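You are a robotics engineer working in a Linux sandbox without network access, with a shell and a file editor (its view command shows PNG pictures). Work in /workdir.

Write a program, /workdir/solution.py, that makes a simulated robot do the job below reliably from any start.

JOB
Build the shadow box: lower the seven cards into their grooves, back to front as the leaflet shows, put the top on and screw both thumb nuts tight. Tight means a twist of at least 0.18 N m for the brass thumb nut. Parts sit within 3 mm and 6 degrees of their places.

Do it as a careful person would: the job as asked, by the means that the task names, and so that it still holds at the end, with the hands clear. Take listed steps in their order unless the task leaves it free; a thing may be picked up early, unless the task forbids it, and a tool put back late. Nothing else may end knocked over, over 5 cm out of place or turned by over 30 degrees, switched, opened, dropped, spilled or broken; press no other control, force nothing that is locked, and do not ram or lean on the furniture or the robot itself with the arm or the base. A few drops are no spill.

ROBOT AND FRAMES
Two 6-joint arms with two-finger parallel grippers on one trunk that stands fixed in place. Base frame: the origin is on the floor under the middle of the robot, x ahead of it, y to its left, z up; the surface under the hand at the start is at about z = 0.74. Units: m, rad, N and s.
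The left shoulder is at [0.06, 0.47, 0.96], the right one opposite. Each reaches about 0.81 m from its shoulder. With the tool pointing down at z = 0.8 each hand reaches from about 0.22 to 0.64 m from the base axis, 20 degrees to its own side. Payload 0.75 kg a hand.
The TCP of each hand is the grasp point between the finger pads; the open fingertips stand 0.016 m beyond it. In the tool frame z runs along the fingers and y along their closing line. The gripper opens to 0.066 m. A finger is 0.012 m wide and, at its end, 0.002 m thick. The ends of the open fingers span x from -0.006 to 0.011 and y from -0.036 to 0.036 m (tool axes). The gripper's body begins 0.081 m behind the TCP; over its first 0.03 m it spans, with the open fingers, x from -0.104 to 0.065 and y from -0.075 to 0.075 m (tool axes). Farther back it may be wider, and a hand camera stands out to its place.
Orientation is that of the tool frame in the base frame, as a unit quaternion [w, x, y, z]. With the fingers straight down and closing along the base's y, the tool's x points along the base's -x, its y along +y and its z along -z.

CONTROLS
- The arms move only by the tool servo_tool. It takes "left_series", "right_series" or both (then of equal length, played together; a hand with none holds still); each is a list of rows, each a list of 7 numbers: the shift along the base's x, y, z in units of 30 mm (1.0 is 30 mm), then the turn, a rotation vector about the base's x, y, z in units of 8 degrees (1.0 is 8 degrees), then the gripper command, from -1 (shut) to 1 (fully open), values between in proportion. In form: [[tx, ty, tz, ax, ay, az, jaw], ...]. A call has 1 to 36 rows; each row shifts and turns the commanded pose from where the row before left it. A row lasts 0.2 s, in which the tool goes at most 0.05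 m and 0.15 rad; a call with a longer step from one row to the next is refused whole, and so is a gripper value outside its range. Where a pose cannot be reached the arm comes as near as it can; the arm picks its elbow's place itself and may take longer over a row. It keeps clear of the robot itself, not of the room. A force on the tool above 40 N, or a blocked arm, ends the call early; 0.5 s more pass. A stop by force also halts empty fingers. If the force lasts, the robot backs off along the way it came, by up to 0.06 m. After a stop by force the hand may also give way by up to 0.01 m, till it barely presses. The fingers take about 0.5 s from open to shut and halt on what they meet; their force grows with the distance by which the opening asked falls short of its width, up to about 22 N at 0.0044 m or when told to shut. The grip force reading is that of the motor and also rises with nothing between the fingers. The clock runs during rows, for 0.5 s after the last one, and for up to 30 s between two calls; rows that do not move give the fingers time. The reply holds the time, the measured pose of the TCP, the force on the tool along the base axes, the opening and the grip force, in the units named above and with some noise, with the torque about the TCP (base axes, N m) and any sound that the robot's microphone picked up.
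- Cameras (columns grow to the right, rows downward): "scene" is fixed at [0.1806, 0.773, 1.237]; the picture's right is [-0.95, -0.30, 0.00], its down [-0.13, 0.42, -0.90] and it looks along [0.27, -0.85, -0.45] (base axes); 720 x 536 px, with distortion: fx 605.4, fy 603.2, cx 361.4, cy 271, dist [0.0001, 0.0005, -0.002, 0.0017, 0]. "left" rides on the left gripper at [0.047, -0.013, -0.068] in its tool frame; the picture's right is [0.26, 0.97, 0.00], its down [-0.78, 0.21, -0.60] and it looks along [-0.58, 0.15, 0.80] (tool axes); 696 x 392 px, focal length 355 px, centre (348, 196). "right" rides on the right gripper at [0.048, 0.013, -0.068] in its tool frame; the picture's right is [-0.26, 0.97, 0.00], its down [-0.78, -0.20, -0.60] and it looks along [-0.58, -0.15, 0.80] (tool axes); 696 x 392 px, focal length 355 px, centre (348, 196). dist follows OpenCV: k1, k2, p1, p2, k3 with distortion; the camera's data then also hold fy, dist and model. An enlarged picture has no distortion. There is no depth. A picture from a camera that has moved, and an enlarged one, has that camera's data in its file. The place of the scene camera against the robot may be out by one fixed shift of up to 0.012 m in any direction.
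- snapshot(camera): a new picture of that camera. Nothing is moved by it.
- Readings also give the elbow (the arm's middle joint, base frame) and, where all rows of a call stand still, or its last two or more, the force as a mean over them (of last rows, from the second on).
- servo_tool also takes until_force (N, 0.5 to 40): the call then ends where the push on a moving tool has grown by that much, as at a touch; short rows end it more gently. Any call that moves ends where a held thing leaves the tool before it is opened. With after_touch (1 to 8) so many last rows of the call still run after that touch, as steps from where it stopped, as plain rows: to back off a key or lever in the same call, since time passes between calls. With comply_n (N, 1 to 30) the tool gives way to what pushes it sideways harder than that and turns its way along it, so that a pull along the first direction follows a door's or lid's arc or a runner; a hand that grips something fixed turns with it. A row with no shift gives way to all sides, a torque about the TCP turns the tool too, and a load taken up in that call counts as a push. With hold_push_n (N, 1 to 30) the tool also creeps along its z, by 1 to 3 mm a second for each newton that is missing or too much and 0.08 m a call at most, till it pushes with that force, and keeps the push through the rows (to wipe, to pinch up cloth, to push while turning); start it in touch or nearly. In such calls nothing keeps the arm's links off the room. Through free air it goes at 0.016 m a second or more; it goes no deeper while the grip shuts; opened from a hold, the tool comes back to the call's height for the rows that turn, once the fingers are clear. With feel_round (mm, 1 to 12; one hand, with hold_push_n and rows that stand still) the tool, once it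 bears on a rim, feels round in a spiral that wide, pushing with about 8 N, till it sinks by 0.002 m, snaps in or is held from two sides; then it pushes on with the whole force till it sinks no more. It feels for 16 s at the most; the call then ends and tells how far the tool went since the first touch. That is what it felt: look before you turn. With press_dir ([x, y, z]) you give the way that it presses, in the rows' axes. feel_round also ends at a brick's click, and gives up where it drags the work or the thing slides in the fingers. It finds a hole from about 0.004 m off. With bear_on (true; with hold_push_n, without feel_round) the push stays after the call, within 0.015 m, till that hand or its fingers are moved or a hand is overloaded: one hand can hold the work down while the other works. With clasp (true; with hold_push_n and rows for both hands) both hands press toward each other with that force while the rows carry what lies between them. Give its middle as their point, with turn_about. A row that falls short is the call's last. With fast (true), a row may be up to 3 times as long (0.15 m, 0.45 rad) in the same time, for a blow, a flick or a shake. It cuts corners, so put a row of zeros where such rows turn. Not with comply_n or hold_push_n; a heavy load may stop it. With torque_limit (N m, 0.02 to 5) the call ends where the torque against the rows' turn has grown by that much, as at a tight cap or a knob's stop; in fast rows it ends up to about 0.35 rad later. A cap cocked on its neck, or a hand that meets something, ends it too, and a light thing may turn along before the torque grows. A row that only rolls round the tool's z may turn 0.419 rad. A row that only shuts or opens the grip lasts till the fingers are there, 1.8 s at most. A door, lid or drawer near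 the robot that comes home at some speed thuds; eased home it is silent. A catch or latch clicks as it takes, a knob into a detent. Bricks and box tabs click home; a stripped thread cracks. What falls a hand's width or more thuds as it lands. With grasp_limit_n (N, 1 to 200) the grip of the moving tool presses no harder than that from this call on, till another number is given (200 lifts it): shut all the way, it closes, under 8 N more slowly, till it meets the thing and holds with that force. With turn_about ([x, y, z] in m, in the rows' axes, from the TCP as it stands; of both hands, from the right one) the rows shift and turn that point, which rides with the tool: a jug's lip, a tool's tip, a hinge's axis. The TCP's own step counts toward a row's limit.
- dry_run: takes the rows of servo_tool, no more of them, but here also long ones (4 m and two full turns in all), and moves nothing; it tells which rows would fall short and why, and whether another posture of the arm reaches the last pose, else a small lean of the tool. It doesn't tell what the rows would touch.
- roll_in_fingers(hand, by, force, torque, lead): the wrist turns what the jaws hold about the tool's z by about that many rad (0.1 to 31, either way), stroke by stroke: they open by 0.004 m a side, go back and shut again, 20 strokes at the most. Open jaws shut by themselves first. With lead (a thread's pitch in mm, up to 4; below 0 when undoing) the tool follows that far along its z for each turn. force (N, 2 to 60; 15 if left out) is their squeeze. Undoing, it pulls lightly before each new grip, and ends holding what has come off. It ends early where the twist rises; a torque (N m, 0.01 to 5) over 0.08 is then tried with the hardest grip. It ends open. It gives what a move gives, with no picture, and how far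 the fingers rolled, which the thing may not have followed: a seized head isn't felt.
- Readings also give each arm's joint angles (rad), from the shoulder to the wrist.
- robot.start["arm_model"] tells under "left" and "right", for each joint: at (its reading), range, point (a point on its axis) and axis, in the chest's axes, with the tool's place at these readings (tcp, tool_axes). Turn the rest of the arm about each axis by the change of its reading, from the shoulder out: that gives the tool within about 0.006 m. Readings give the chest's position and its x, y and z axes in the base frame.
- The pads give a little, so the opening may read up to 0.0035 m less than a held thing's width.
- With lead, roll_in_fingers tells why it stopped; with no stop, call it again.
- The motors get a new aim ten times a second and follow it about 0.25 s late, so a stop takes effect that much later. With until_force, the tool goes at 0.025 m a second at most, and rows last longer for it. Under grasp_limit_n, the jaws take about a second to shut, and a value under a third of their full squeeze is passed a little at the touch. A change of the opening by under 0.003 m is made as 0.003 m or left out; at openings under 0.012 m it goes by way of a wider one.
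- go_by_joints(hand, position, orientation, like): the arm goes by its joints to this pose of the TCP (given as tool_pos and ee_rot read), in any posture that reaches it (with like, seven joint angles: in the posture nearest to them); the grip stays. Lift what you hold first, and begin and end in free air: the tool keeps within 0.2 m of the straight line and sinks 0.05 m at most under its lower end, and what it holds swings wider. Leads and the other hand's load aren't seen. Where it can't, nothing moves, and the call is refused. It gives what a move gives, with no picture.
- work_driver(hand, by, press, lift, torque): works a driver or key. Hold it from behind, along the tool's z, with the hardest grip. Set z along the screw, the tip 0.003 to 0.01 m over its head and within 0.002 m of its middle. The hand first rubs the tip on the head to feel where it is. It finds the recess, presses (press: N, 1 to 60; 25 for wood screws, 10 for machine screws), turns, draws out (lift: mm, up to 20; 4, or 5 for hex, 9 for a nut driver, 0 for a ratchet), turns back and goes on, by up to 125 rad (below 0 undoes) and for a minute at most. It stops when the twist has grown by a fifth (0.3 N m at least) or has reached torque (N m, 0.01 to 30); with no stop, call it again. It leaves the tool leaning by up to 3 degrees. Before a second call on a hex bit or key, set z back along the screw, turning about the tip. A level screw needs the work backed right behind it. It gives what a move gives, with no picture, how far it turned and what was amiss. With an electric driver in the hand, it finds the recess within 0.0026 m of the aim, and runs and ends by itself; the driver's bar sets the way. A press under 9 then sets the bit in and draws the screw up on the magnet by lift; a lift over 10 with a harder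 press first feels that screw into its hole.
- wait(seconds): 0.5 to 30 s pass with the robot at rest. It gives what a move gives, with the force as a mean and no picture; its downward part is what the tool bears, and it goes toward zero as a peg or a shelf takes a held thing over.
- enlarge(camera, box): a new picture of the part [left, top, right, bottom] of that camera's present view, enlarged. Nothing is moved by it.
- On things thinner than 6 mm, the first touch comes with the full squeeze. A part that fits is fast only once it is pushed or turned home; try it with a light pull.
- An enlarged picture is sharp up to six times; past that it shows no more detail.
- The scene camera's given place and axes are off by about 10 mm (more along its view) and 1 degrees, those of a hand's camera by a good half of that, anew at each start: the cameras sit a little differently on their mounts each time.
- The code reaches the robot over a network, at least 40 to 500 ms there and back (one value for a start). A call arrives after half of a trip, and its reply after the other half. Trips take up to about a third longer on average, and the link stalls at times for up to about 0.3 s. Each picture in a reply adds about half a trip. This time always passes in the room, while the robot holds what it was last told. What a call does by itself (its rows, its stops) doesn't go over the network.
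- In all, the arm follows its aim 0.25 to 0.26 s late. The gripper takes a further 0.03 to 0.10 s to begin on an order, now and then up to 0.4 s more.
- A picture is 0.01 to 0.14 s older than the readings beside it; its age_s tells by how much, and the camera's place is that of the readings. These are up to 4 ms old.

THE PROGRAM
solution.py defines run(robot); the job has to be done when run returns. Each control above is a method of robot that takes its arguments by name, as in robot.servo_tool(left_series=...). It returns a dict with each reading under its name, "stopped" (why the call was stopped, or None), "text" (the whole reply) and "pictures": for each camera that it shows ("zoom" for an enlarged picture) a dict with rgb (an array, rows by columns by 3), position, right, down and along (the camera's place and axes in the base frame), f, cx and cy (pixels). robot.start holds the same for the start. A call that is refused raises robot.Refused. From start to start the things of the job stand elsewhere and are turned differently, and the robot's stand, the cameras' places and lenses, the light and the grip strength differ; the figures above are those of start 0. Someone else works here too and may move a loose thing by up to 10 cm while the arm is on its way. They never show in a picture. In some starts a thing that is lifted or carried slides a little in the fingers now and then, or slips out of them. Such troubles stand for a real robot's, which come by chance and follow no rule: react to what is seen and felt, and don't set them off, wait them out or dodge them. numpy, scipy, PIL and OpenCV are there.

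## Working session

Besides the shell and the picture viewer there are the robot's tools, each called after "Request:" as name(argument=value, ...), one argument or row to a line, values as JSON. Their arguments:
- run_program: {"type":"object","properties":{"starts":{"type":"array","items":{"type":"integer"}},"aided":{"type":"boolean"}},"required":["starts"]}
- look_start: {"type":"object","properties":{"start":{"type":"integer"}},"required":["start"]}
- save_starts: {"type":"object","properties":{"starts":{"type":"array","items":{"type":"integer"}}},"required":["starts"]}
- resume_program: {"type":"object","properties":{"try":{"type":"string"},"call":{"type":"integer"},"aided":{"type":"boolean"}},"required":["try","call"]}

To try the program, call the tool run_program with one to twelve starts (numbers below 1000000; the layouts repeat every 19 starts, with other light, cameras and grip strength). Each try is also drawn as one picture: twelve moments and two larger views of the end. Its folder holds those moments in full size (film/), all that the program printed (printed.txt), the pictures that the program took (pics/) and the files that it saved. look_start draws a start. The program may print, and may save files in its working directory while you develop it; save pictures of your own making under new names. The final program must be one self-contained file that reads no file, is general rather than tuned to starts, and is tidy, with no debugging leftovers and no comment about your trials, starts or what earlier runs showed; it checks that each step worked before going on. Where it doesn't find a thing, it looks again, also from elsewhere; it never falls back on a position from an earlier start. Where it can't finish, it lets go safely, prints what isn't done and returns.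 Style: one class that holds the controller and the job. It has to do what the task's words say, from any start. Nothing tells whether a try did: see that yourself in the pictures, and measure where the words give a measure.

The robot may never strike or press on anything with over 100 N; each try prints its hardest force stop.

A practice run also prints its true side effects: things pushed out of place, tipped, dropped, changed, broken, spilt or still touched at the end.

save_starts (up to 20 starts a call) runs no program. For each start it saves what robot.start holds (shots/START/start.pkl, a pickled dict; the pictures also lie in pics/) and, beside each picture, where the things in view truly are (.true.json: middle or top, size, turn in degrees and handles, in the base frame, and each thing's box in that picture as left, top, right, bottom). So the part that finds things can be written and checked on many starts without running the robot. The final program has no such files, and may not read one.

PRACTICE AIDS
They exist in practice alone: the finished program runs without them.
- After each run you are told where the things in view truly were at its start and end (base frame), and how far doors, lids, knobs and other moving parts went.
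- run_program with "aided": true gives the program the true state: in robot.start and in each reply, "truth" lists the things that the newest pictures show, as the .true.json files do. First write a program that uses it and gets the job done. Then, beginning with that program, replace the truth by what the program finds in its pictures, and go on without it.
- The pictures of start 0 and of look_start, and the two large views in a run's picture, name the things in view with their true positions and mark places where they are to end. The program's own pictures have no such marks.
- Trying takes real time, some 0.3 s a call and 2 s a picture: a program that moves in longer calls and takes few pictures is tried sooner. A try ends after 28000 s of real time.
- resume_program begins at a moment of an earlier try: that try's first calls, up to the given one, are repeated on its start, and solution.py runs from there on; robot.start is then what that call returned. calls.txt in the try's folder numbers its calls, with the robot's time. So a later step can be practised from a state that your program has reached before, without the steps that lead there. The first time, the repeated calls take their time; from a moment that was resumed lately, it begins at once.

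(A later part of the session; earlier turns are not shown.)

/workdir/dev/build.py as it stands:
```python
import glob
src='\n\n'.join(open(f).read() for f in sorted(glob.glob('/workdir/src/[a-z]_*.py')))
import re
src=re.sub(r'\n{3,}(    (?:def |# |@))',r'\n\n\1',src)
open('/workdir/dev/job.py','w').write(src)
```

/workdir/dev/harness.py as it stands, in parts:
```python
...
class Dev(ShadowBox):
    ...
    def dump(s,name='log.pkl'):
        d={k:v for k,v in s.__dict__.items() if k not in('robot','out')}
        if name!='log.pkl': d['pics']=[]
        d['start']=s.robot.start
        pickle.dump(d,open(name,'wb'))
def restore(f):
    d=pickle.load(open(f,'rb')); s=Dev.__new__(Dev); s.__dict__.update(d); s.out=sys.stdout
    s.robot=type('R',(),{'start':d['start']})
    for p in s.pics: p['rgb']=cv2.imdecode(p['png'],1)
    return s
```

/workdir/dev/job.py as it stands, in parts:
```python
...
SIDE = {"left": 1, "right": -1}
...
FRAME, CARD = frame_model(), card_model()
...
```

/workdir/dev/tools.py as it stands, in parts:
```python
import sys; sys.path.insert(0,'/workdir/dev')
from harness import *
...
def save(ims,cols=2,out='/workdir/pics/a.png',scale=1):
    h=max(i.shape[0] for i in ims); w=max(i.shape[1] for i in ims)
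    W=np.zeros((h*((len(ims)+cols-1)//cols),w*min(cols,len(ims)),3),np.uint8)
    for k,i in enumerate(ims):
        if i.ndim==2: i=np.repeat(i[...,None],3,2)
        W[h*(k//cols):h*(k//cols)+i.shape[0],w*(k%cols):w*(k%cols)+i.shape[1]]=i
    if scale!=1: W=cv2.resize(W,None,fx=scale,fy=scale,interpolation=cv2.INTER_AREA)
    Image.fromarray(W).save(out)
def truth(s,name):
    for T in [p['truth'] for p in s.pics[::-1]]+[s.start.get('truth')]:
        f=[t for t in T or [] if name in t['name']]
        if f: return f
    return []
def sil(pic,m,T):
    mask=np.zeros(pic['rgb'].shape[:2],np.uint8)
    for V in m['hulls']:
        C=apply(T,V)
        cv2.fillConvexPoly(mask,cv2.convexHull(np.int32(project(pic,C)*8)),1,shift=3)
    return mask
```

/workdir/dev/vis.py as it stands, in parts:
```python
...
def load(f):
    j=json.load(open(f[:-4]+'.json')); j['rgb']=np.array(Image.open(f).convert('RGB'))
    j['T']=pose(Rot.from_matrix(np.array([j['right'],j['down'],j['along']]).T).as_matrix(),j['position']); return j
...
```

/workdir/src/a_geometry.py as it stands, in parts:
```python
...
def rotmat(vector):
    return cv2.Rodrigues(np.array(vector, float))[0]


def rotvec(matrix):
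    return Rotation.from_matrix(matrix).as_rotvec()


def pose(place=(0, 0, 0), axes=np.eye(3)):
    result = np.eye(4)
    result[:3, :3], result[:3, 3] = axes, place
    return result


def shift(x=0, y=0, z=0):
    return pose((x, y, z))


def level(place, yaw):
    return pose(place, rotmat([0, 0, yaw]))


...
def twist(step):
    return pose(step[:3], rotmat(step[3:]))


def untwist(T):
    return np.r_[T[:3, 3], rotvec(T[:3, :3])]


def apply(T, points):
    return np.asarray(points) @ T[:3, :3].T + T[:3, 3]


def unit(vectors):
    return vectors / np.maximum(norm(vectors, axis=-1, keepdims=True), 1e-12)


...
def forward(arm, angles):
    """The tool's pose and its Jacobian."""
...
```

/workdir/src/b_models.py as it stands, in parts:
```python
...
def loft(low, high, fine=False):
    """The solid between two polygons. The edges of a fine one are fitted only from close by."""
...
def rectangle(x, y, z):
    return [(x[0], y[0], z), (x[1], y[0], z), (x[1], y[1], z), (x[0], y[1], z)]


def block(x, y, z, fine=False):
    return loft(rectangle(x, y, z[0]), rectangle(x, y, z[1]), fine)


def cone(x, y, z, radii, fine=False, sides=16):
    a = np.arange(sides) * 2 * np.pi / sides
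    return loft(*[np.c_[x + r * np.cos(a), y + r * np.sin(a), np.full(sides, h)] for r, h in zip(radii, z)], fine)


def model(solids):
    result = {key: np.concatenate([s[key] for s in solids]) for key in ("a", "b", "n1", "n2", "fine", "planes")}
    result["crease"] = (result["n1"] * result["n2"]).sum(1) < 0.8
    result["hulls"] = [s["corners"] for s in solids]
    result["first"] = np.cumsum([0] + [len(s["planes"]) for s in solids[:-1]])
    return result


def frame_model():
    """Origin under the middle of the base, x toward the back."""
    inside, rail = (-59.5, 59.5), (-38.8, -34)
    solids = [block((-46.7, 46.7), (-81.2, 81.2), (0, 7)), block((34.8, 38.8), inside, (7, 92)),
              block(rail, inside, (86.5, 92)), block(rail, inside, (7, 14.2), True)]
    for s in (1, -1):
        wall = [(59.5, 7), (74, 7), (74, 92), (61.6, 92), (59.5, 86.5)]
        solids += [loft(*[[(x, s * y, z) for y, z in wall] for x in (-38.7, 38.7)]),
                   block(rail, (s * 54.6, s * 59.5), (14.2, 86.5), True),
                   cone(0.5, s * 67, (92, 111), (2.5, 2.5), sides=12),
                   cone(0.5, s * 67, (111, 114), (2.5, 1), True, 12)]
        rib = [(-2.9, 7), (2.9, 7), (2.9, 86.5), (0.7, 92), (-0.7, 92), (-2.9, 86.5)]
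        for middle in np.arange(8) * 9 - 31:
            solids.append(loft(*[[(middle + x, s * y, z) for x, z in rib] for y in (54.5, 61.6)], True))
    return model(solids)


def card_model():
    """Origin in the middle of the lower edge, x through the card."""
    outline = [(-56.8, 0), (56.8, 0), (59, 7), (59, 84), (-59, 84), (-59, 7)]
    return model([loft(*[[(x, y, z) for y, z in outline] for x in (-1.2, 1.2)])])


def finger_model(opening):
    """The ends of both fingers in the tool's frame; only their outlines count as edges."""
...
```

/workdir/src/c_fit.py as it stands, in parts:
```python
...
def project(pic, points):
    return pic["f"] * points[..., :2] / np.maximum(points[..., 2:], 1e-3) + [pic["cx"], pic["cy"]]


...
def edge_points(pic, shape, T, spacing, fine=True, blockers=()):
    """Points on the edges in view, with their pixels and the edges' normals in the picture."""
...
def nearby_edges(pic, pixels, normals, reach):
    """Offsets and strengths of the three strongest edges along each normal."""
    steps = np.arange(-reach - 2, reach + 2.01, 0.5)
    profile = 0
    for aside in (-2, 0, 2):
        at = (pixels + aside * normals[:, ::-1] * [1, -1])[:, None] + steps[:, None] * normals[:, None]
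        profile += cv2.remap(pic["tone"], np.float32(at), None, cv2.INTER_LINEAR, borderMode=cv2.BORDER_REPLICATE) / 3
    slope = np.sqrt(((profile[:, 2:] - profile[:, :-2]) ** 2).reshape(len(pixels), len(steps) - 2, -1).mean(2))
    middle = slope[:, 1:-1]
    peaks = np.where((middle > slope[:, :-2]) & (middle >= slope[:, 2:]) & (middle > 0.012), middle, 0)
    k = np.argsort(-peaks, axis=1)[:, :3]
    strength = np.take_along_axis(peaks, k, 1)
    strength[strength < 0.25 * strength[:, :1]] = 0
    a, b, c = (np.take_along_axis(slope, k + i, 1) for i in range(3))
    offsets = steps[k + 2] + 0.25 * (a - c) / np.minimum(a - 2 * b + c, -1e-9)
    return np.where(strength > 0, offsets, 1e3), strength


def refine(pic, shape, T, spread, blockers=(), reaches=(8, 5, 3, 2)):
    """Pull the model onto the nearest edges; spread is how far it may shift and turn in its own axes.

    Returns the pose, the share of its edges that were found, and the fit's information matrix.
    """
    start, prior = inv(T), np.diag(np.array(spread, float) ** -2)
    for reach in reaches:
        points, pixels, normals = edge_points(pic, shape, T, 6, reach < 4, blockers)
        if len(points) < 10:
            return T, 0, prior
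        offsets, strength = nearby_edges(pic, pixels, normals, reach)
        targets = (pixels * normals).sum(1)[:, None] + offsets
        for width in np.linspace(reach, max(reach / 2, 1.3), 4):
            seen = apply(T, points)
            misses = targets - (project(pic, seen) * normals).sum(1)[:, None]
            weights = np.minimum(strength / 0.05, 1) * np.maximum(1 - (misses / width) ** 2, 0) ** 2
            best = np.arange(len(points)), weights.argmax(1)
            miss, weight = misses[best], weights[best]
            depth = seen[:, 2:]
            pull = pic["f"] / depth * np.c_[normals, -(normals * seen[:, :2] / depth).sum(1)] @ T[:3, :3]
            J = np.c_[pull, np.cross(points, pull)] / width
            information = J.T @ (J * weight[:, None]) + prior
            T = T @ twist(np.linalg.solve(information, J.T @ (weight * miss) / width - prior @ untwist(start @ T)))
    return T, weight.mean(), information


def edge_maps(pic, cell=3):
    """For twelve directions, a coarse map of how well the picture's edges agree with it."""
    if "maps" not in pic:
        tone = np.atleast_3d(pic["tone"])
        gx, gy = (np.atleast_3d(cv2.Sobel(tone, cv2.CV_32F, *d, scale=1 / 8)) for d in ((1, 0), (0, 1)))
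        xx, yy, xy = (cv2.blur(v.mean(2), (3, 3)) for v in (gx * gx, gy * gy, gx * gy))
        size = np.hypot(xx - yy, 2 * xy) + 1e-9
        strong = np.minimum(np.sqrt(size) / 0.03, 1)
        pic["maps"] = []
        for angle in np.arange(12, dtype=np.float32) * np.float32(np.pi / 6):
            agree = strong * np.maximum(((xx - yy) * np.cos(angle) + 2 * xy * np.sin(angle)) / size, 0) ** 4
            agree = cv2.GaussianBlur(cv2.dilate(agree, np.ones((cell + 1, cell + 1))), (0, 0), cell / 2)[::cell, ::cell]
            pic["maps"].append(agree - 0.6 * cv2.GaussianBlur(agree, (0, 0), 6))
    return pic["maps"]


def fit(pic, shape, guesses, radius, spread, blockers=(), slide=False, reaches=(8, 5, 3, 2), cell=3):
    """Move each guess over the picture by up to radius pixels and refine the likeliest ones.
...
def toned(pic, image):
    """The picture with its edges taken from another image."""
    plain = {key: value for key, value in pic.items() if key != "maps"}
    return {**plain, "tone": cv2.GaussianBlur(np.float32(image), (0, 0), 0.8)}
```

View /workdir/pics/a.png

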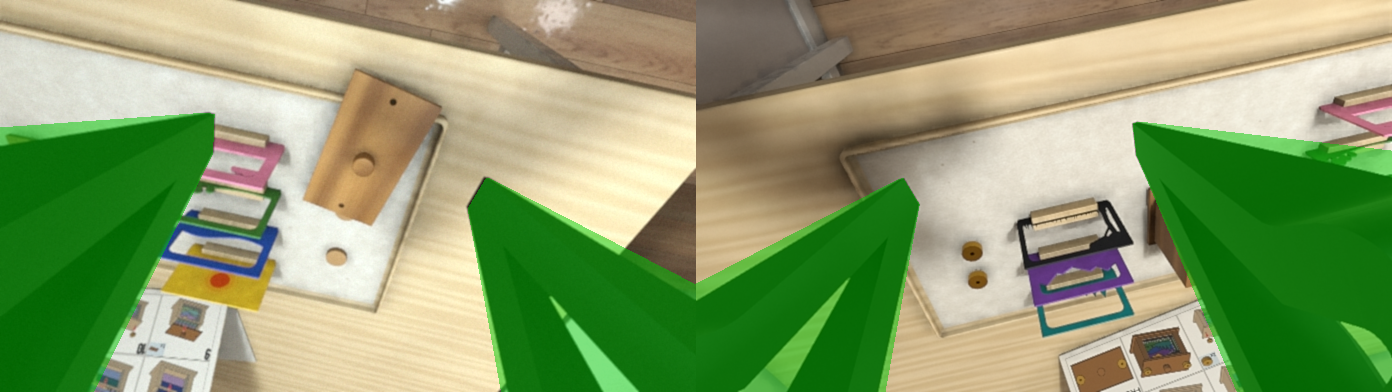

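```bash
cd /workdir && cat > t.py <<'E'
import sys; sys.path.insert(0,'dev')
from tools import *
def hand_eye(s,p):
    p['clear']=np.ones(p['rgb'].shape[:2],bool)
    q=toned(p,np.log(np.clip(p['rgb'].max(2)+25.,75,150)))
    m=pose([.0474,-SIDE[p['hand']]*.01255,-.06655],s.mounts[p['hand']][:3,:3])
    G=[shift(x,y,z)@inv(m@p['turned']) for x in (-.012,-.006,0,.006,.012) for y in (-.006,0,.006) for z in np.arange(-.016,.017,.004)]
    T,g,H=fit(q,finger_model(p['opening']),G,21,[.01]*3+[.006]*3,slide=True,reaches=(10,8,5,4,2))
    return inv(T)@inv(p['turned']),g
def cam(s,p): return forward(s.arms[p['hand']],p['angles']+s.offsets[p['hand']])[0]@s.eyes[p['hand']]@p['turned']
CORN=np.vstack([FRAME['hulls'][0][:4],FRAME['hulls'][4],FRAME['hulls'][16]])
CORN=np.array([[x,y,z] for x in(-.039,.039) for y in(-.074,.074) for z in(0.007,.092)])
res={}
for f in sorted(glob.glob('runs/01[34]_*/log.pkl')):
    s=restore(f); F=np.array(truth(s,'frame')[0]['centre']); F[2]=.745
    for h in SIDE:
        X=[hand_eye(s,p) for p in s.pics if p['hand']==h]
        U=np.array([untwist(inv(s.mounts[h])@x) for x,g in X]); s.eyes[h]=s.mounts[h]@twist(np.median(U,0))
        #print(h,[round(g,2) for x,g in X],U.std(0)*1e3)
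    views=[]
    for p in s.pics:
        half=p['opening']*500
        B=model([loft(rectangle((-1.1,8.9),(k*half,k*(half+1.6)),16),rectangle((-25,23),(k*(half+6),k*(half+33)),-50)) for k in (1,-1)])
        p['clear']=cv2.dilate(sil(p,B,inv(s.eyes[p['hand']]@p['turned'])),np.ones((7,7)))==0
        p.update(toned(p,np.log(p['rgb']+25.)))
        if p['tag']=='side': continue
        T=inv(cam(s,p))@pose(F); c=apply(T,[0,0,.05])
        G=[pose(c*(k-1))@pose(axes=rotmat(unit(c)*r*DEG))@T for r in(-5,0,5) for k in(.92,.96,1,1.04,1.08)]
        T,g,H=fit(p,FRAME,G,p['f']*.16,[.02]*3+[.1]*3); views.append((p,T,g))
    def unpack(v):
        return level(v[:3],v[3]),{h:v[4+12*i:10+12*i] for i,h in enumerate(SIDE)},{h:s.eyes[h]@twist(v[10+12*i:16+12*i]) for i,h in enumerate(SIDE)}
    v0=np.r_[F,np.zeros(25)]; sig=np.r_[1,1,.005,1,([.03]*6+[.0005]*3+[.003]*3)*2]
    def r(v):
        fr,off,eye=unpack(v); o=[]
        for p,T,g in views:
            if g<.5: continue
            h=p['hand']; C=forward(s.arms[h],p['angles']+off[h])[0]@eye[h]@p['turned']
            o.append(((project(p,apply(inv(C)@fr,CORN))-project(p,apply(T,CORN)))/p['f']/.003).ravel())
        return np.concatenate(o+[(v-v0)/sig])
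    t=time.time(); o=least_squares(r,v0,x_scale=0.01,loss='soft_l1'); fr,s.offsets,s.eyes=unpack(o.x)
    print(f[5:-8],np.array([g for p,T,g in views]),'F err',(o.x[:3]-F)*1e3,'%.2f'%(o.x[3]/DEG),'rms px %.2f'%(o.fun[:-28].std()*.003*355),'t %.1f'%(time.time()-t))
    for i,h in enumerate(SIDE): print('   ',h,s.offsets[h]/DEG,o.x[10+12*i:16+12*i]*1e3)
    for p in s.pics: p['cam']=cam(s,p); p.pop('maps',0); p.pop('tone')
    res[f]=(s.pics,{n:truth(s,n) for n in 'frame yellow pink purple blue teal green black oak_top brass'.replace('_',' ').split()})
pickle.dump(res,open('/tmp/cal.pkl','wb'))
E
python3 t.py
```

```text
013_start1 [0.66 0.64 0.72 0.72 0.7  0.67 0.67 0.69] F err [ 4.03 -1.93 -0.7 ] -0.04 rms px 0.23 t 0.6
    left [ 0.51 -0.09  0.67 -0.74 -2.78 -2.69] [-0.09 -0.07 -0.09  0.66 -4.44 -1.57]
    right [ 0.11 -0.02  0.59 -0.88 -1.81 -2.11] [-0.01  0.15 -0.09 -1.22  2.1   1.09]
013_start11 [0.72 0.67 0.71 0.69 0.68 0.69 0.66 0.66] F err [ 0.01 -0.26 -1.52] 0.28 rms px 0.23 t 0.5
    left [-0.78  0.24  0.28  1.96  0.21  1.44] [-0.01  0.11 -0.05 -4.65 -2.25 -1.87]
    right [-0.14  0.02  0.58  0.55 -0.93  0.6 ] [-0.17  0.03 -0.16 -1.24  1.64  1.87]
013_start14 [0.57 0.67 0.66 0.64 0.65 0.69 0.69 0.71] F err [0.8  1.56 0.08] 0.03 rms px 0.16 t 0.5
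    left [ 0.07  0.18  0.03 -0.83  0.02  0.52] [-0.02  0.01 -0.03 -0.16 -0.38 -0.35]
    right [-0.8   0.14 -0.02  2.34 -0.29 -2.77] [0.16 0.02 0.09 1.26 4.29 1.2 ]
014_start22 [0.74 0.72 0.77 0.74 0.77 0.71 0.7  0.74] F err [-0.5   7.95 -0.27] 0.80 rms px 0.18 t 0.5
    left [-0.24 -0.25  0.79 -1.13  0.48 -0.92] [-0.   -0.01  0.01  0.53 -1.49 -0.84]
    right [ 0.46  0.25 -0.24  1.11 -1.46 -1.89] [ 0.01  0.05 -0.1  -0.76  2.71  1.32]
014_start25 [0.69 0.64 0.71 0.66 0.72 0.63 0.61 0.68] F err [-1.07  0.2   1.29] -0.10 rms px 0.20 t 0.6
    left [ 0.9   0.71 -0.79 -2.93  1.44 -2.41] [-0.07  0.09  0.13 -1.38 -0.53  0.05]
    right [ 0.93 -0.1  -0.06 -1.63 -0.06 -3.41] [ 0.15 -0.    0.01  1.42  3.97  1.26]
014_start27 [0.72 0.83 0.66 0.72 0.74 0.8  0.78 0.84] F err [-0.31 -6.07  0.32] -0.56 rms px 0.25 t 0.7
    left [-0.32 -0.17  0.3   2.98 -1.89  3.14] [ 0.07  0.01 -0.19  0.45 -1.58 -1.73]
    right [-0.66  0.36 -0.17 -0.27  2.02 -1.96] [-0.1  -0.08 -0.04  1.82  1.49  0.97]
014_start28 [0.75 0.8  0.7  0.75 0.78 0.76 0.78 0.79] F err [9.28 3.67 0.34] 0.37 rms px 0.24 t 0.6
    left [-1.28 -0.32  0.55  2.92 -2.09 -0.04] [ 0.11  0.03 -0.1  -1.37 -1.33 -1.18]
    right [-0.47  0.46 -0.47  1.49 -2.26 -3.35] [-0.01 -0.03 -0.03 -0.71 -0.16 -0.42]
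014_start35 [0.7  0.74 0.8  0.75 0.78 0.75 0.74 0.79] F err [-1.49  0.66  0.06] 0.10 rms px 0.19 t 0.4
    left [-0.23  0.13  0.35  0.39  0.42 -1.12] [-0.11  0.14  0.04 -1.01 -6.08 -1.89]
    right [-0.1   0.38 -0.02  0.27  0.56 -1.62] [ 0.05  0.07  0.1  -1.43  0.17 -0.25]
014_start36 [0.7  0.78 0.73 0.7  0.74 0.69 0.75 0.8 ] F err [-2.28  1.67 -0.22] 0.17 rms px 0.28 t 0.4
    left [-0.22  0.38  0.08 -0.65  1.36  2.9 ] [-0.02  0.06 -0.09  0.64 -0.08 -0.32]
    right [ 0.35 -0.35  0.81  0.78 -1.12  2.88] [-0.07 -0.   -0.1  -1.71  0.69  1.04]
```

```bash
cd /workdir && cat > t2.py <<'E'
import sys; sys.path.insert(0,'dev')
from tools import *
res=pickle.load(open('/tmp/cal.pkl','rb'))
def white(p):
    rgb=p['rgb'][::4,::4][p['clear'][::4,::4]].astype(float)
    hi,lo=rgb.max(1),rgb.min(1)
    sel=(hi>110)&(hi-lo<0.2*hi)
    w=np.median(rgb[sel],0); return w,sel.mean()
def hsv(p,w): return cv2.cvtColor(np.float32(cv2.GaussianBlur(p['rgb'],(0,0),.7)/w),cv2.COLOR_RGB2HSV)
S={}
for f,(pics,tr) in res.items():
    print(f[5:-8],[(tuple(np.int32(white(p)[0]).tolist()),round(float(white(p)[1]),2)) for p in pics[:7:1] if p['tag']!='cal'])
    for p in pics:
        w,_=white(p); H=hsv(p,w); p.update(toned(p,np.log(p['rgb']+25.)))
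        def samp(n,T,P):
            C=apply(T,P); uv=np.round(project(p,C)).astype(int); ok=(uv>0).all(1)&(uv<[696,392]).all(1)
            uv=uv[ok]; uv=uv[p['clear'][uv[:,1],uv[:,0]]]
            if len(uv)>0.6*len(P): S.setdefault(n,[]).append(H[uv[:,1],uv[:,0]])
        for n,ts in tr.items():
            if not ts: continue
            c=np.array(ts[0]['centre'])
            if n in('oak','top'): samp('lid',inv(p['cam'])@level(c,ts[0]['yaw']*DEG),np.array([[x,y,-.005] for x in(-.05,-.03,.03,.05) for y in(-.02,0,.02)]))
            elif n=='frame':
                c[2]=.745; samp(n,inv(p['cam'])@pose(c),np.array([[.035,y,z] for y in(-.03,0,.03) for z in(.02,.04,.06)]+[[x,y,.007] for x in(-.02,0,.02) for y in (-.03,0,.03)]))
            elif n=='brass':
                for t in ts:
                    T=inv(p['cam'])@pose(t['centre']); 
                    if T[2,3]<.1: continue
                    N=model([cone(0,0,(-3,6.5),(13,13),sides=12)])
                    T,g,_=fit(p,N,[T],12,[.002]*3+[.005]*3)
                    if g>.5: samp(n,T,np.array([[.008*np.cos(a),.008*np.sin(a),.0065] for a in range(6)]))
            else:
                c[2]=.745; T,g,_=fit(p,CARD,[inv(p['cam'])@pose(c)],10,[.003,.003,.001,.005,.02,.02])
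                if g>.55: samp(n,T,np.array([[0,y,.080] for y in np.linspace(-.05,.05,11)]))
for n,v in S.items():
    m=np.array([np.median(a,0) for a in v]); print(n,len(v)); print('  H',np.percentile(m[:,0],[0,5,50,95,100]),'S',np.percentile(m[:,1],[0,5,50,95,100]),'V',np.percentile(m[:,2],[0,5,50,95,100]))
E
python3 t2.py
```

```text
013_start1 [((225, 218, 191), 0.25), ((185, 182, 170), 0.31), ((209, 202, 177), 0.32), ((180, 178, 165), 0.45)]
013_start11 [((197, 190, 175), 0.31), ((189, 181, 165), 0.46), ((207, 199, 183), 0.4), ((189, 181, 165), 0.41)]
013_start14 [((223, 224, 210), 0.27), ((221, 214, 198), 0.32), ((198, 199, 189), 0.33), ((181, 175, 162), 0.35)]
014_start22 [((201, 197, 186), 0.38), ((168, 165, 158), 0.4), ((167, 163, 153), 0.38), ((165, 162, 155), 0.45)]
014_start25 [((204, 197, 185), 0.37), ((178, 176, 166), 0.35), ((213, 206, 193), 0.43), ((192, 189, 179), 0.47)]
014_start27 [((220, 210, 194), 0.39), ((207, 197, 181), 0.36), ((183, 174, 160), 0.42), ((187, 178, 162), 0.42)]
014_start28 [((192, 180, 168), 0.35), ((203, 193, 179), 0.4), ((166, 155, 144), 0.41), ((172, 163, 151), 0.41)]
014_start35 [((210, 203, 192), 0.25), ((210, 202, 189), 0.3), ((209, 203, 193), 0.41), ((205, 197, 184), 0.4)]
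014_start36 [((209, 196, 180), 0.25), ((221, 206, 187), 0.42), ((214, 201, 186), 0.42), ((189, 177, 161), 0.37)]
pink 18
  H [323.33 328.73 336.51 344.02 345.62] S [0.28 0.32 0.4  0.46 0.47] V [0.67 0.67 0.86 1.1  1.1 ]
green 22
  H [101.9  102.99 110.11 127.17 132.39] S [0.38 0.41 0.59 0.68 0.69] V [0.28 0.29 0.49 0.65 0.68]
lid 40
  H [28.78 29.1  30.81 32.13 32.77] S [0.41 0.43 0.49 0.52 0.52] V [0.65 0.67 0.78 0.87 0.87]
frame 72
  H [28.33 28.73 29.5  30.19 31.27] S [0.51 0.53 0.56 0.61 0.62] V [0.41 0.43 0.51 0.57 0.63]
purple 13
  H [267.57 267.68 268.19 270.31 271.69] S [0.32 0.48 0.61 0.62 0.63] V [0.53 0.55 0.66 0.73 0.8 ]
brass 32
  H [ 35.31  35.59  37.91 153.46 155.31] S [0.55 0.56 0.8  0.84 0.86] V [0.44 0.45 0.54 0.67 0.7 ]
yellow 15
  H [39.74 44.82 48.18 48.61 48.66] S [0.24 0.63 0.81 0.83 0.83] V [0.76 0.81 0.86 0.93 0.95]
blue 15
  H [221.79 222.4  223.26 228.75 236.43] S [0.34 0.55 0.77 0.79 0.79] V [0.48 0.56 0.68 0.88 0.89]
black 12
  H [ 31.23  35.52 245.66 328.18 339.53] S [0.07 0.07 0.09 0.17 0.18] V [0.07 0.08 0.13 0.19 0.19]
teal 4
  H [183.78 183.79 184.08 184.66 184.72] S [0.76 0.77 0.81 0.82 0.82] V [0.53 0.53 0.54 0.54 0.54]
```

```bash
cd /workdir && cat > t2.py <<'E'
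import sys; sys.path.insert(0,'dev')
from tools import *
res=pickle.load(open('/tmp/cal.pkl','rb'))
def white(p):
    rgb=p['rgb'][::4,::4][p['clear'][::4,::4]].astype(float)
    hi,lo=rgb.max(1),rgb.min(1)
    sel=(hi>110)&(hi-lo<0.2*hi)
    w=np.median(rgb[sel],0); return w,sel.mean()
def hsv(p,w): return cv2.cvtColor(np.float32(cv2.GaussianBlur(p['rgb'],(0,0),.7)/w),cv2.COLOR_RGB2HSV)
PAINT={'yellow':((43,58),(.55,1),(.45,2)),'pink':((315,352),(.22,.7),(.4,2)),'purple':((252,290),(.3,1),(.2,2)),'blue':((208,242),(.42,1),(.2,2)),
 'teal':((165,200),(.4,1),(.15,2)),'green':((90,145),(.33,1),(.15,2)),'black':((0,360),(0,.4),(0,.27)),'oak':((20,34.5),(.37,.72),(.2,1.1)),'brass':((33,43),(.7,1),(.25,1)),'tray':((0,360),(0,.1),(.55,2))}
COL={'yellow':(255,255,0),'pink':(255,150,200),'purple':(150,0,255),'blue':(0,0,255),'teal':(0,200,200),'green':(0,200,0),'black':(0,0,0),'oak':(160,80,0),'brass':(255,0,0),'tray':(255,255,255)}
ims=[]
for f,(pics,tr) in res.items():
    for p in [pics[i] for i in (0,1,3,5)]:
        H=hsv(p,white(p)[0]); im=np.full_like(p['rgb'],128)
        for n,r in PAINT.items(): im[cv2.inRange(H,np.float32(r)[:,0].copy(),np.float32(r)[:,1].copy())>0]=COL[n]
        im[~p['clear']]=80; ims.append(im)
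save(ims[:28],4,scale=.56)
E
python3 t2.py
```

```text
(no output)
```

View /workdir/pics/a.png

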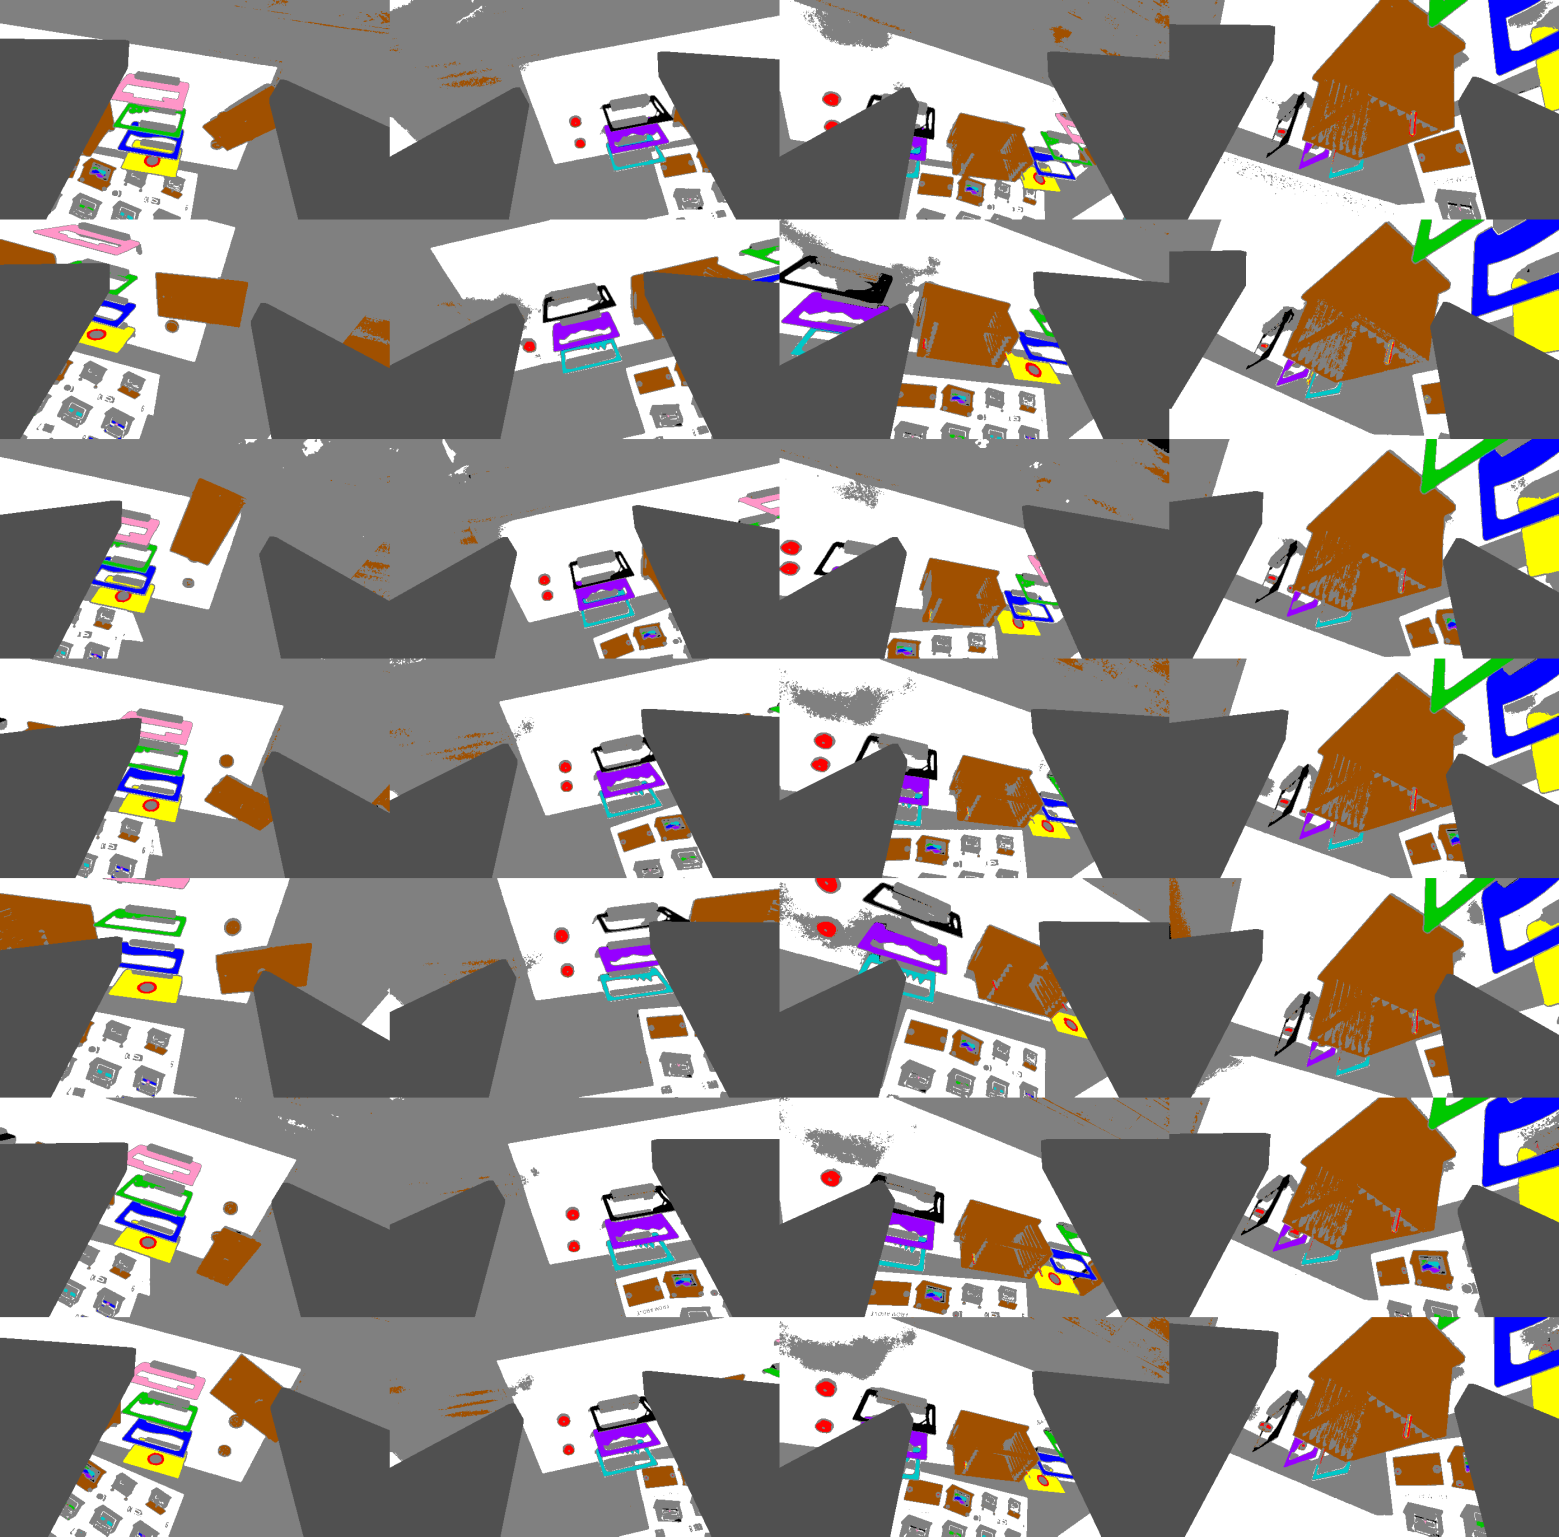

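```bash
cd /workdir && python3 - <<'E'
import re
s=open('src/c_fit.py').read()
old=s[s.index("    slope = np.sqrt(((profile"):s.index("def refine")]
new='''    profile = np.atleast_3d(profile)
    slope = np.sqrt(((profile[:, 2:] - profile[:, :-2]) ** 2).mean(2))
    middle = slope[:, 1:-1]
    contrast = middle / (profile[:, 2:-2].mean(2) + 25)
    peaks = np.where((middle > slope[:, :-2]) & (middle >= slope[:, 2:]) & (contrast > 0.012), contrast, 0)
    k = np.argsort(-peaks, axis=1)[:, :3]
    strength = np.take_along_axis(peaks, k, 1)
    strength[strength < 0.25 * strength[:, :1]] = 0
    a, b, c = (np.take_along_axis(slope, k + i, 1) for i in range(3))
    offsets = steps[k + 2] + 0.25 * (a - c) / np.minimum(a - 2 * b + c, -1e-9)
    return np.where(strength > 0, offsets, 1e3), strength


'''
s=s.replace(old,new).replace('tone = np.atleast_3d(pic["tone"])','tone = np.log(pic["tone"] + 25)')
open('src/c_fit.py','w').write(s)
E
python3 dev/build.py; cat > dev/ba.py <<'E'
import sys; sys.path.insert(0,'/workdir/dev')
from tools import *
def adjust(make,P,obs,sig=1.0,fixed=(),its=4,spread=[.02]*3+[.1]*3,wid=1.6):
    """obs: list of [pic,T,extra]; make(P,extra)->model"""
    keys=[k for k in P if k not in fixed]; P=dict(P); P0=dict(P)
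    for it in range(its):
        A=np.eye(len(keys))/sig**2; b=-A@np.array([P[k]-P0[k] for k in keys]); Q=[]; cache={}
        for o in obs:
            pic,T,ex=o
            if ex not in cache: cache[ex]=(make(P,ex),[make({**P,k:P[k]+.01},ex) for k in keys])
            m,ms=cache[ex]
            T,g,_=refine(pic,m,T,spread,reaches=(3,2)); o[1]=T; Q.append(g)
            X,px,n=edge_points(pic,m,T,4)
            if len(X)<10: continue
            d=m['b']-m['a']; t=((X[:,None]-m['a'])*d).sum(2)/np.maximum((d*d).sum(1),1e-15)
            dist=norm(X[:,None]-m['a']-np.clip(t,0,1)[...,None]*d,axis=2); e=dist.argmin(1); t=t[np.arange(len(X)),e][:,None]
            off,st=nearby_edges(pic,px,n,3); w=np.minimum(st/.05,1)*np.maximum(1-(off/(wid*(2 if it<its/2 else 1)))**2,0)**2
            i=np.arange(len(X)),w.argmax(1); r,w=np.where(w[i]>0,off[i],0),w[i]
            C=apply(T,X); z=C[:,2:]; g=pic['f']/z*np.c_[n,-(n*C[:,:2]/z).sum(1)]@T[:3,:3]
            Jp=np.c_[g,np.cross(X,g)]; Jk=np.array([((mm['a'][e]*(1-t)+mm['b'][e]*t-X)*g).sum(1)/.01 for mm in ms]).T
            Hp=Jp.T@(Jp*w[:,None])+np.diag(np.array(spread,float)**-2.); B=Jk.T@(Jp*w[:,None]); K=B@inv(Hp)
            A+=Jk.T@(Jk*w[:,None])-K@B.T; b+=Jk.T@(w*r)-K@(Jp.T@(w*r))
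        for k,v in zip(keys,np.linalg.solve(A,b)): P[k]+=float(v)
        print('q %.3f'%np.mean(Q),{k:round(v,2) for k,v in P.items()} if it==its-1 else '')
    print('sd',{k:round(float(v),2) for k,v in zip(keys,np.sqrt(np.diag(inv(A))))})
    return P
E
cat > t2.py <<'E'
import sys; sys.path.insert(0,'dev')
from ba import *
res=pickle.load(open('/tmp/cal.pkl','rb'))
FP=dict(bx=47,by=82,zb=7,xb0=34.8,xb1=38.8,zbk=92,r0=-38.8,r1=-34,zr0=86.5,zr1=92,sill=14.2,yr=59.5,yo=74,yi=61.6,zt=92,x0=-38.7,x1=38.7,yp=54.6,xs=.5,ys=67,zs=111,rs=2.5,tip=114,rt=1,rw=2.9,rtop=.7,rz0=86.5,rz1=92,ry=54.5,first=-31,pitch=9)
def mk(P,_):
    g=type('P',(),P); inside,rail=(-g.yr,g.yr),(g.r0,g.r1)
    S=[block((-g.bx,g.bx),(-g.by,g.by),(0,g.zb)),block((g.xb0,g.xb1),inside,(g.zb,g.zbk)),block(rail,inside,(g.zr0,g.zr1)),block(rail,inside,(g.zb,g.sill),True)]
    for s in(1,-1):
        wall=[(g.yr,g.zb),(g.yo,g.zb),(g.yo,g.zt),(g.yi,g.zt),(g.yr,g.rz0)]
        S+=[loft(*[[(x,s*y,z) for y,z in wall] for x in(g.x0,g.x1)]),block(rail,(s*g.yp,s*g.yr),(g.sill,g.zr0),True),cone(g.xs,s*g.ys,(g.zt,g.zs),(g.rs,g.rs),sides=12),cone(g.xs,s*g.ys,(g.zs,g.tip),(g.rs,g.rt),True,12)]
        rib=[(-g.rw,g.zb),(g.rw,g.zb),(g.rw,g.rz0),(g.rtop,g.rz1),(-g.rtop,g.rz1),(-g.rw,g.rz0)]
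        for m in np.arange(8)*g.pitch+g.first: S.append(loft(*[[(m+x,s*y,z) for x,z in rib] for y in(g.ry,g.yi)],True))
    return model(S)
obs=[]
for f,(pics,tr) in res.items():
    c=np.array(tr['frame'][0]['centre']); c[2]=.745
    for p in pics:
        p.update(toned(p,p['rgb']))
        if p['tag']=='cal':
            T,g,_=fit(p,FRAME,[inv(p['cam'])@pose(c)],20,[.02]*3+[.1]*3); obs.append([p,T,0]); p.pop('maps')
P=adjust(mk,FP,obs,fixed=('by',),its=6)
E
time python3 t2.py
```

```text
q 0.734 
q 0.766 
q 0.772 
q 0.774 
q 0.777 
q 0.777 {'bx': 46.23, 'by': 82, 'zb': 6.4, 'xb0': 35.64, 'xb1': 39.74, 'zbk': 91.17, 'r0': -38.06, 'r1': -33.21, 'zr0': 86.14, 'zr1': 91.24, 'sill': 13.54, 'yr': 60.09, 'yo': 73.94, 'yi': 62.01, 'zt': 91.44, 'x0': -38.02, 'x1': 39.29, 'yp': 54.6, 'xs': 1.06, 'ys': 66.99, 'zs': 111.28, 'rs': 2.29, 'tip': 112.45, 'rt': 0.28, 'rw': 2.96, 'rtop': 1.03, 'rz0': 84.98, 'rz1': 91.59, 'ry': 54.47, 'first': -30.38, 'pitch': 9.01}
sd {'bx': 0.04, 'zb': 0.03, 'xb0': 0.05, 'xb1': 0.05, 'zbk': 0.05, 'r0': 0.04, 'r1': 0.04, 'zr0': 0.05, 'zr1': 0.05, 'sill': 0.04, 'yr': 0.02, 'yo': 0.02, 'yi': 0.02, 'zt': 0.05, 'x0': 0.04, 'x1': 0.05, 'yp': 0.02, 'xs': 0.05, 'ys': 0.02, 'zs': 0.06, 'rs': 0.01, 'tip': 0.48, 'rt': 0.91, 'rw': 0.01, 'rtop': 0.01, 'rz0': 0.12, 'rz1': 0.05, 'ry': 0.01, 'first': 0.04, 'pitch': 0.0}
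real	0m34.117s
user	1m6.463s
sys	0m0.964s
```

```bash
cd /workdir && python3 - <<'E'
s=open('src/b_models.py').read()
old=s[s.index("def frame_model"):s.index("def card_model")]
new='''def frame_model():
    """Origin under the middle of the base, x toward the back."""
    inside, rail = (-60, 60), (-39.1, -34.3)
    solids = [block((-47.3, 47), (-82, 82), (0, 6.4)), block((34.6, 38.7), inside, (6.4, 91.2)),
              block(rail, inside, (86.1, 91.2)), block(rail, inside, (6.4, 13.5), True)]
    for s in (1, -1):
        wall = [(60, 6.4), (74, 6.4), (74, 91.4), (62, 91.4), (60, 85)]
        solids += [loft(*[[(x, s * y, z) for y, z in wall] for x in (-39.1, 38.3)]),
                   block(rail, (s * 54.6, s * 60), (13.5, 86.1), True),
                   cone(0, s * 67, (91.4, 111.3), (2.3, 2.3), sides=12),
                   cone(0, s * 67, (111.3, 113), (2.3, 1), True, 12)]
        rib = [(-3, 6.4), (3, 6.4), (3, 85), (1, 91.5), (-1, 91.5), (-3, 85)]
        for middle in np.arange(8) * 9 - 31.5:
            solids.append(loft(*[[(middle + x, s * y, z) for x, z in rib] for y in (54.5, 62)], True))
    return model(solids)


'''
open('src/b_models.py','w').write(s.replace(old,new))
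E
python3 dev/build.py; cat > t2.py <<'E'
import sys; sys.path.insert(0,'dev')
from ba import *
GP=dict(xa=-1.07,xb=8.83,y0=-.05,yt=1.53,xc=-13.82,xd=15.93,y1=3.46,yb=17.68)
def mk(P,op):
    g=type('P',(),P); half=op*500; S=[]
    for s in(1,-1):
        f=loft(rectangle((g.xa,g.xb),(s*(half+g.y0),s*(half+g.yt)),16),rectangle((g.xc,g.xd),(s*(half+g.y1),s*(half+g.yb)),-20))
        S.append({**f,**{k:f[k][:8] for k in("a","b","n1","n2","fine")}})
    m=model(S); m['crease'][:]=False; return m
def eye(s,p,P):
    p['clear']=np.ones(p['rgb'].shape[:2],bool)
    q=toned(p,np.clip(p['rgb'].max(2,keepdims=True),50,125).repeat(3,2))
    m=pose([.0474,-SIDE[p['hand']]*.01255,-.06655],s.mounts[p['hand']][:3,:3])
    G=[shift(x,y,z)@inv(m@p['turned']) for x in (-.012,-.006,0,.006,.012) for y in (-.006,0,.006) for z in np.arange(-.016,.017,.004)]
    T,g,H=fit(q,mk(P,.066),G,21,[.01]*3+[.006]*3,slide=True,reaches=(10,8,5,4,2))
    q=toned(p,p['rgb'].max(2,keepdims=True).repeat(3,2))
    return q,refine(q,mk(P,.066),T,[.01]*3+[.006]*3,reaches=(3,2))[0],m
obs=[];M=[]
for f in sorted(glob.glob('runs/01[34]_*/log.pkl')):
    s=restore(f)
    for p in s.pics[:8]:
        q,T,m=eye(s,p,GP); obs.append([q,T,.066]); M.append((f,p['hand'],m,p['turned']))
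P=adjust(mk,GP,obs,sig=.3,its=4,spread=[.01]*3+[.006]*3)
D={}
for (q,T,_),(f,h,m,t) in zip(obs,M):
    X=inv(T)@inv(t); D.setdefault((f,h),[]).append(np.r_[X[:3,3]-m[:3,3],rotvec(X[:3,:3]@m[:3,:3].T)]*1e3)
for k,v in D.items(): print(k,np.mean(v,0),np.std(v,0))
for h in SIDE: print(h,np.mean([np.mean(v,0) for k,v in D.items() if k[1]==h],0))
E
time python3 t2.py
```

```text
q 0.933 
q 0.950 
q 0.950 
q 0.950 {'xa': -1.21, 'xb': 8.8, 'y0': 0.12, 'yt': 1.75, 'xc': -13.87, 'xd': 16.15, 'y1': 3.55, 'yb': 17.15}
sd {'xa': 0.16, 'xb': 0.15, 'y0': 0.14, 'yt': 0.15, 'xc': 0.16, 'xd': 0.15, 'y1': 0.14, 'yb': 0.18}
('runs/013_start1/log.pkl', 'left') [-7.29 -1.15  5.52  4.74 -7.29  3.98] [0.03 0.08 0.06 1.05 2.88 0.9 ]
('runs/013_start1/log.pkl', 'right') [  1.02  -1.67   0.66   1.64 -10.32   7.41] [0.02 0.13 0.12 1.41 1.08 0.77]
('runs/013_start11/log.pkl', 'left') [-3.49  5.45  5.37 -1.2  -8.37 -4.37] [0.03 0.06 0.06 1.29 0.99 0.83]
('runs/013_start11/log.pkl', 'right') [ 2.45  2.24 -6.29  1.01 -7.3  -9.48] [0.05 0.05 0.06 0.8  1.02 0.77]
('runs/013_start14/log.pkl', 'left') [ 0.39 -0.81  8.08 -7.6  -0.61 -1.32] [0.06 0.03 0.08 0.25 0.91 0.73]
('runs/013_start14/log.pkl', 'right') [  6.18   7.42  -4.11 -10.62   3.58  -0.49] [0.02 0.08 0.09 0.6  0.33 0.68]
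('runs/014_start22/log.pkl', 'left') [ 2.61 -5.69 -1.86  4.35  0.9  -6.86] [0.03 0.09 0.05 0.88 0.52 0.47]
('runs/014_start22/log.pkl', 'right') [-0.81  4.64 -1.99  3.7  -6.5   2.04] [0.02 0.04 0.05 0.42 0.57 0.44]
('runs/014_start25/log.pkl', 'left') [ 2.38  0.52  3.61 -6.24 -7.29 -1.7 ] [0.03 0.13 0.07 0.94 1.44 1.29]
('runs/014_start25/log.pkl', 'right') [-4.95  1.91  2.03  4.5  -0.89 -0.17] [0.05 0.05 0.07 0.33 1.61 0.55]
('runs/014_start27/log.pkl', 'left') [-7.51 -2.53  8.4  -2.5   5.57 -0.47] [0.03 0.05 0.05 0.79 1.18 0.54]
('runs/014_start27/log.pkl', 'right') [-8.72  1.87  9.36 -5.04  4.58 -9.43] [0.03 0.01 0.01 0.5  0.57 0.18]
('runs/014_start28/log.pkl', 'left') [-9.82 -2.8   0.68  0.74 -4.69 -1.77] [0.01 0.08 0.04 1.18 0.24 0.67]
('runs/014_start28/log.pkl', 'right') [  2.94   4.04  -4.63   9.   -11.48   1.93] [0.05 0.06 0.04 0.29 0.56 0.56]
('runs/014_start35/log.pkl', 'left') [-6.44 -0.45 -0.63  6.9  -8.12  5.5 ] [0.04 0.1  0.04 1.34 0.61 0.95]
('runs/014_start35/log.pkl', 'right') [ 2.33  1.68  0.92  3.12 -6.57 -2.47] [0.03 0.06 0.07 1.23 0.62 0.81]
('runs/014_start36/log.pkl', 'left') [ 8.05 -4.84 -9.4  -1.93  4.85  0.48] [0.09 0.09 0.1  0.95 0.69 0.58]
('runs/014_start36/log.pkl', 'right') [ 0.66  5.64 -7.01 -1.35 -5.13  9.45] [0.02 0.05 0.01 0.7  0.95 0.5 ]
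left [-2.35 -1.37  2.2  -0.3  -2.78 -0.73]
right [ 0.12  3.08 -1.23  0.66 -4.45 -0.13]
real	0m14.400s
user	0m14.129s
sys	0m0.448s
```

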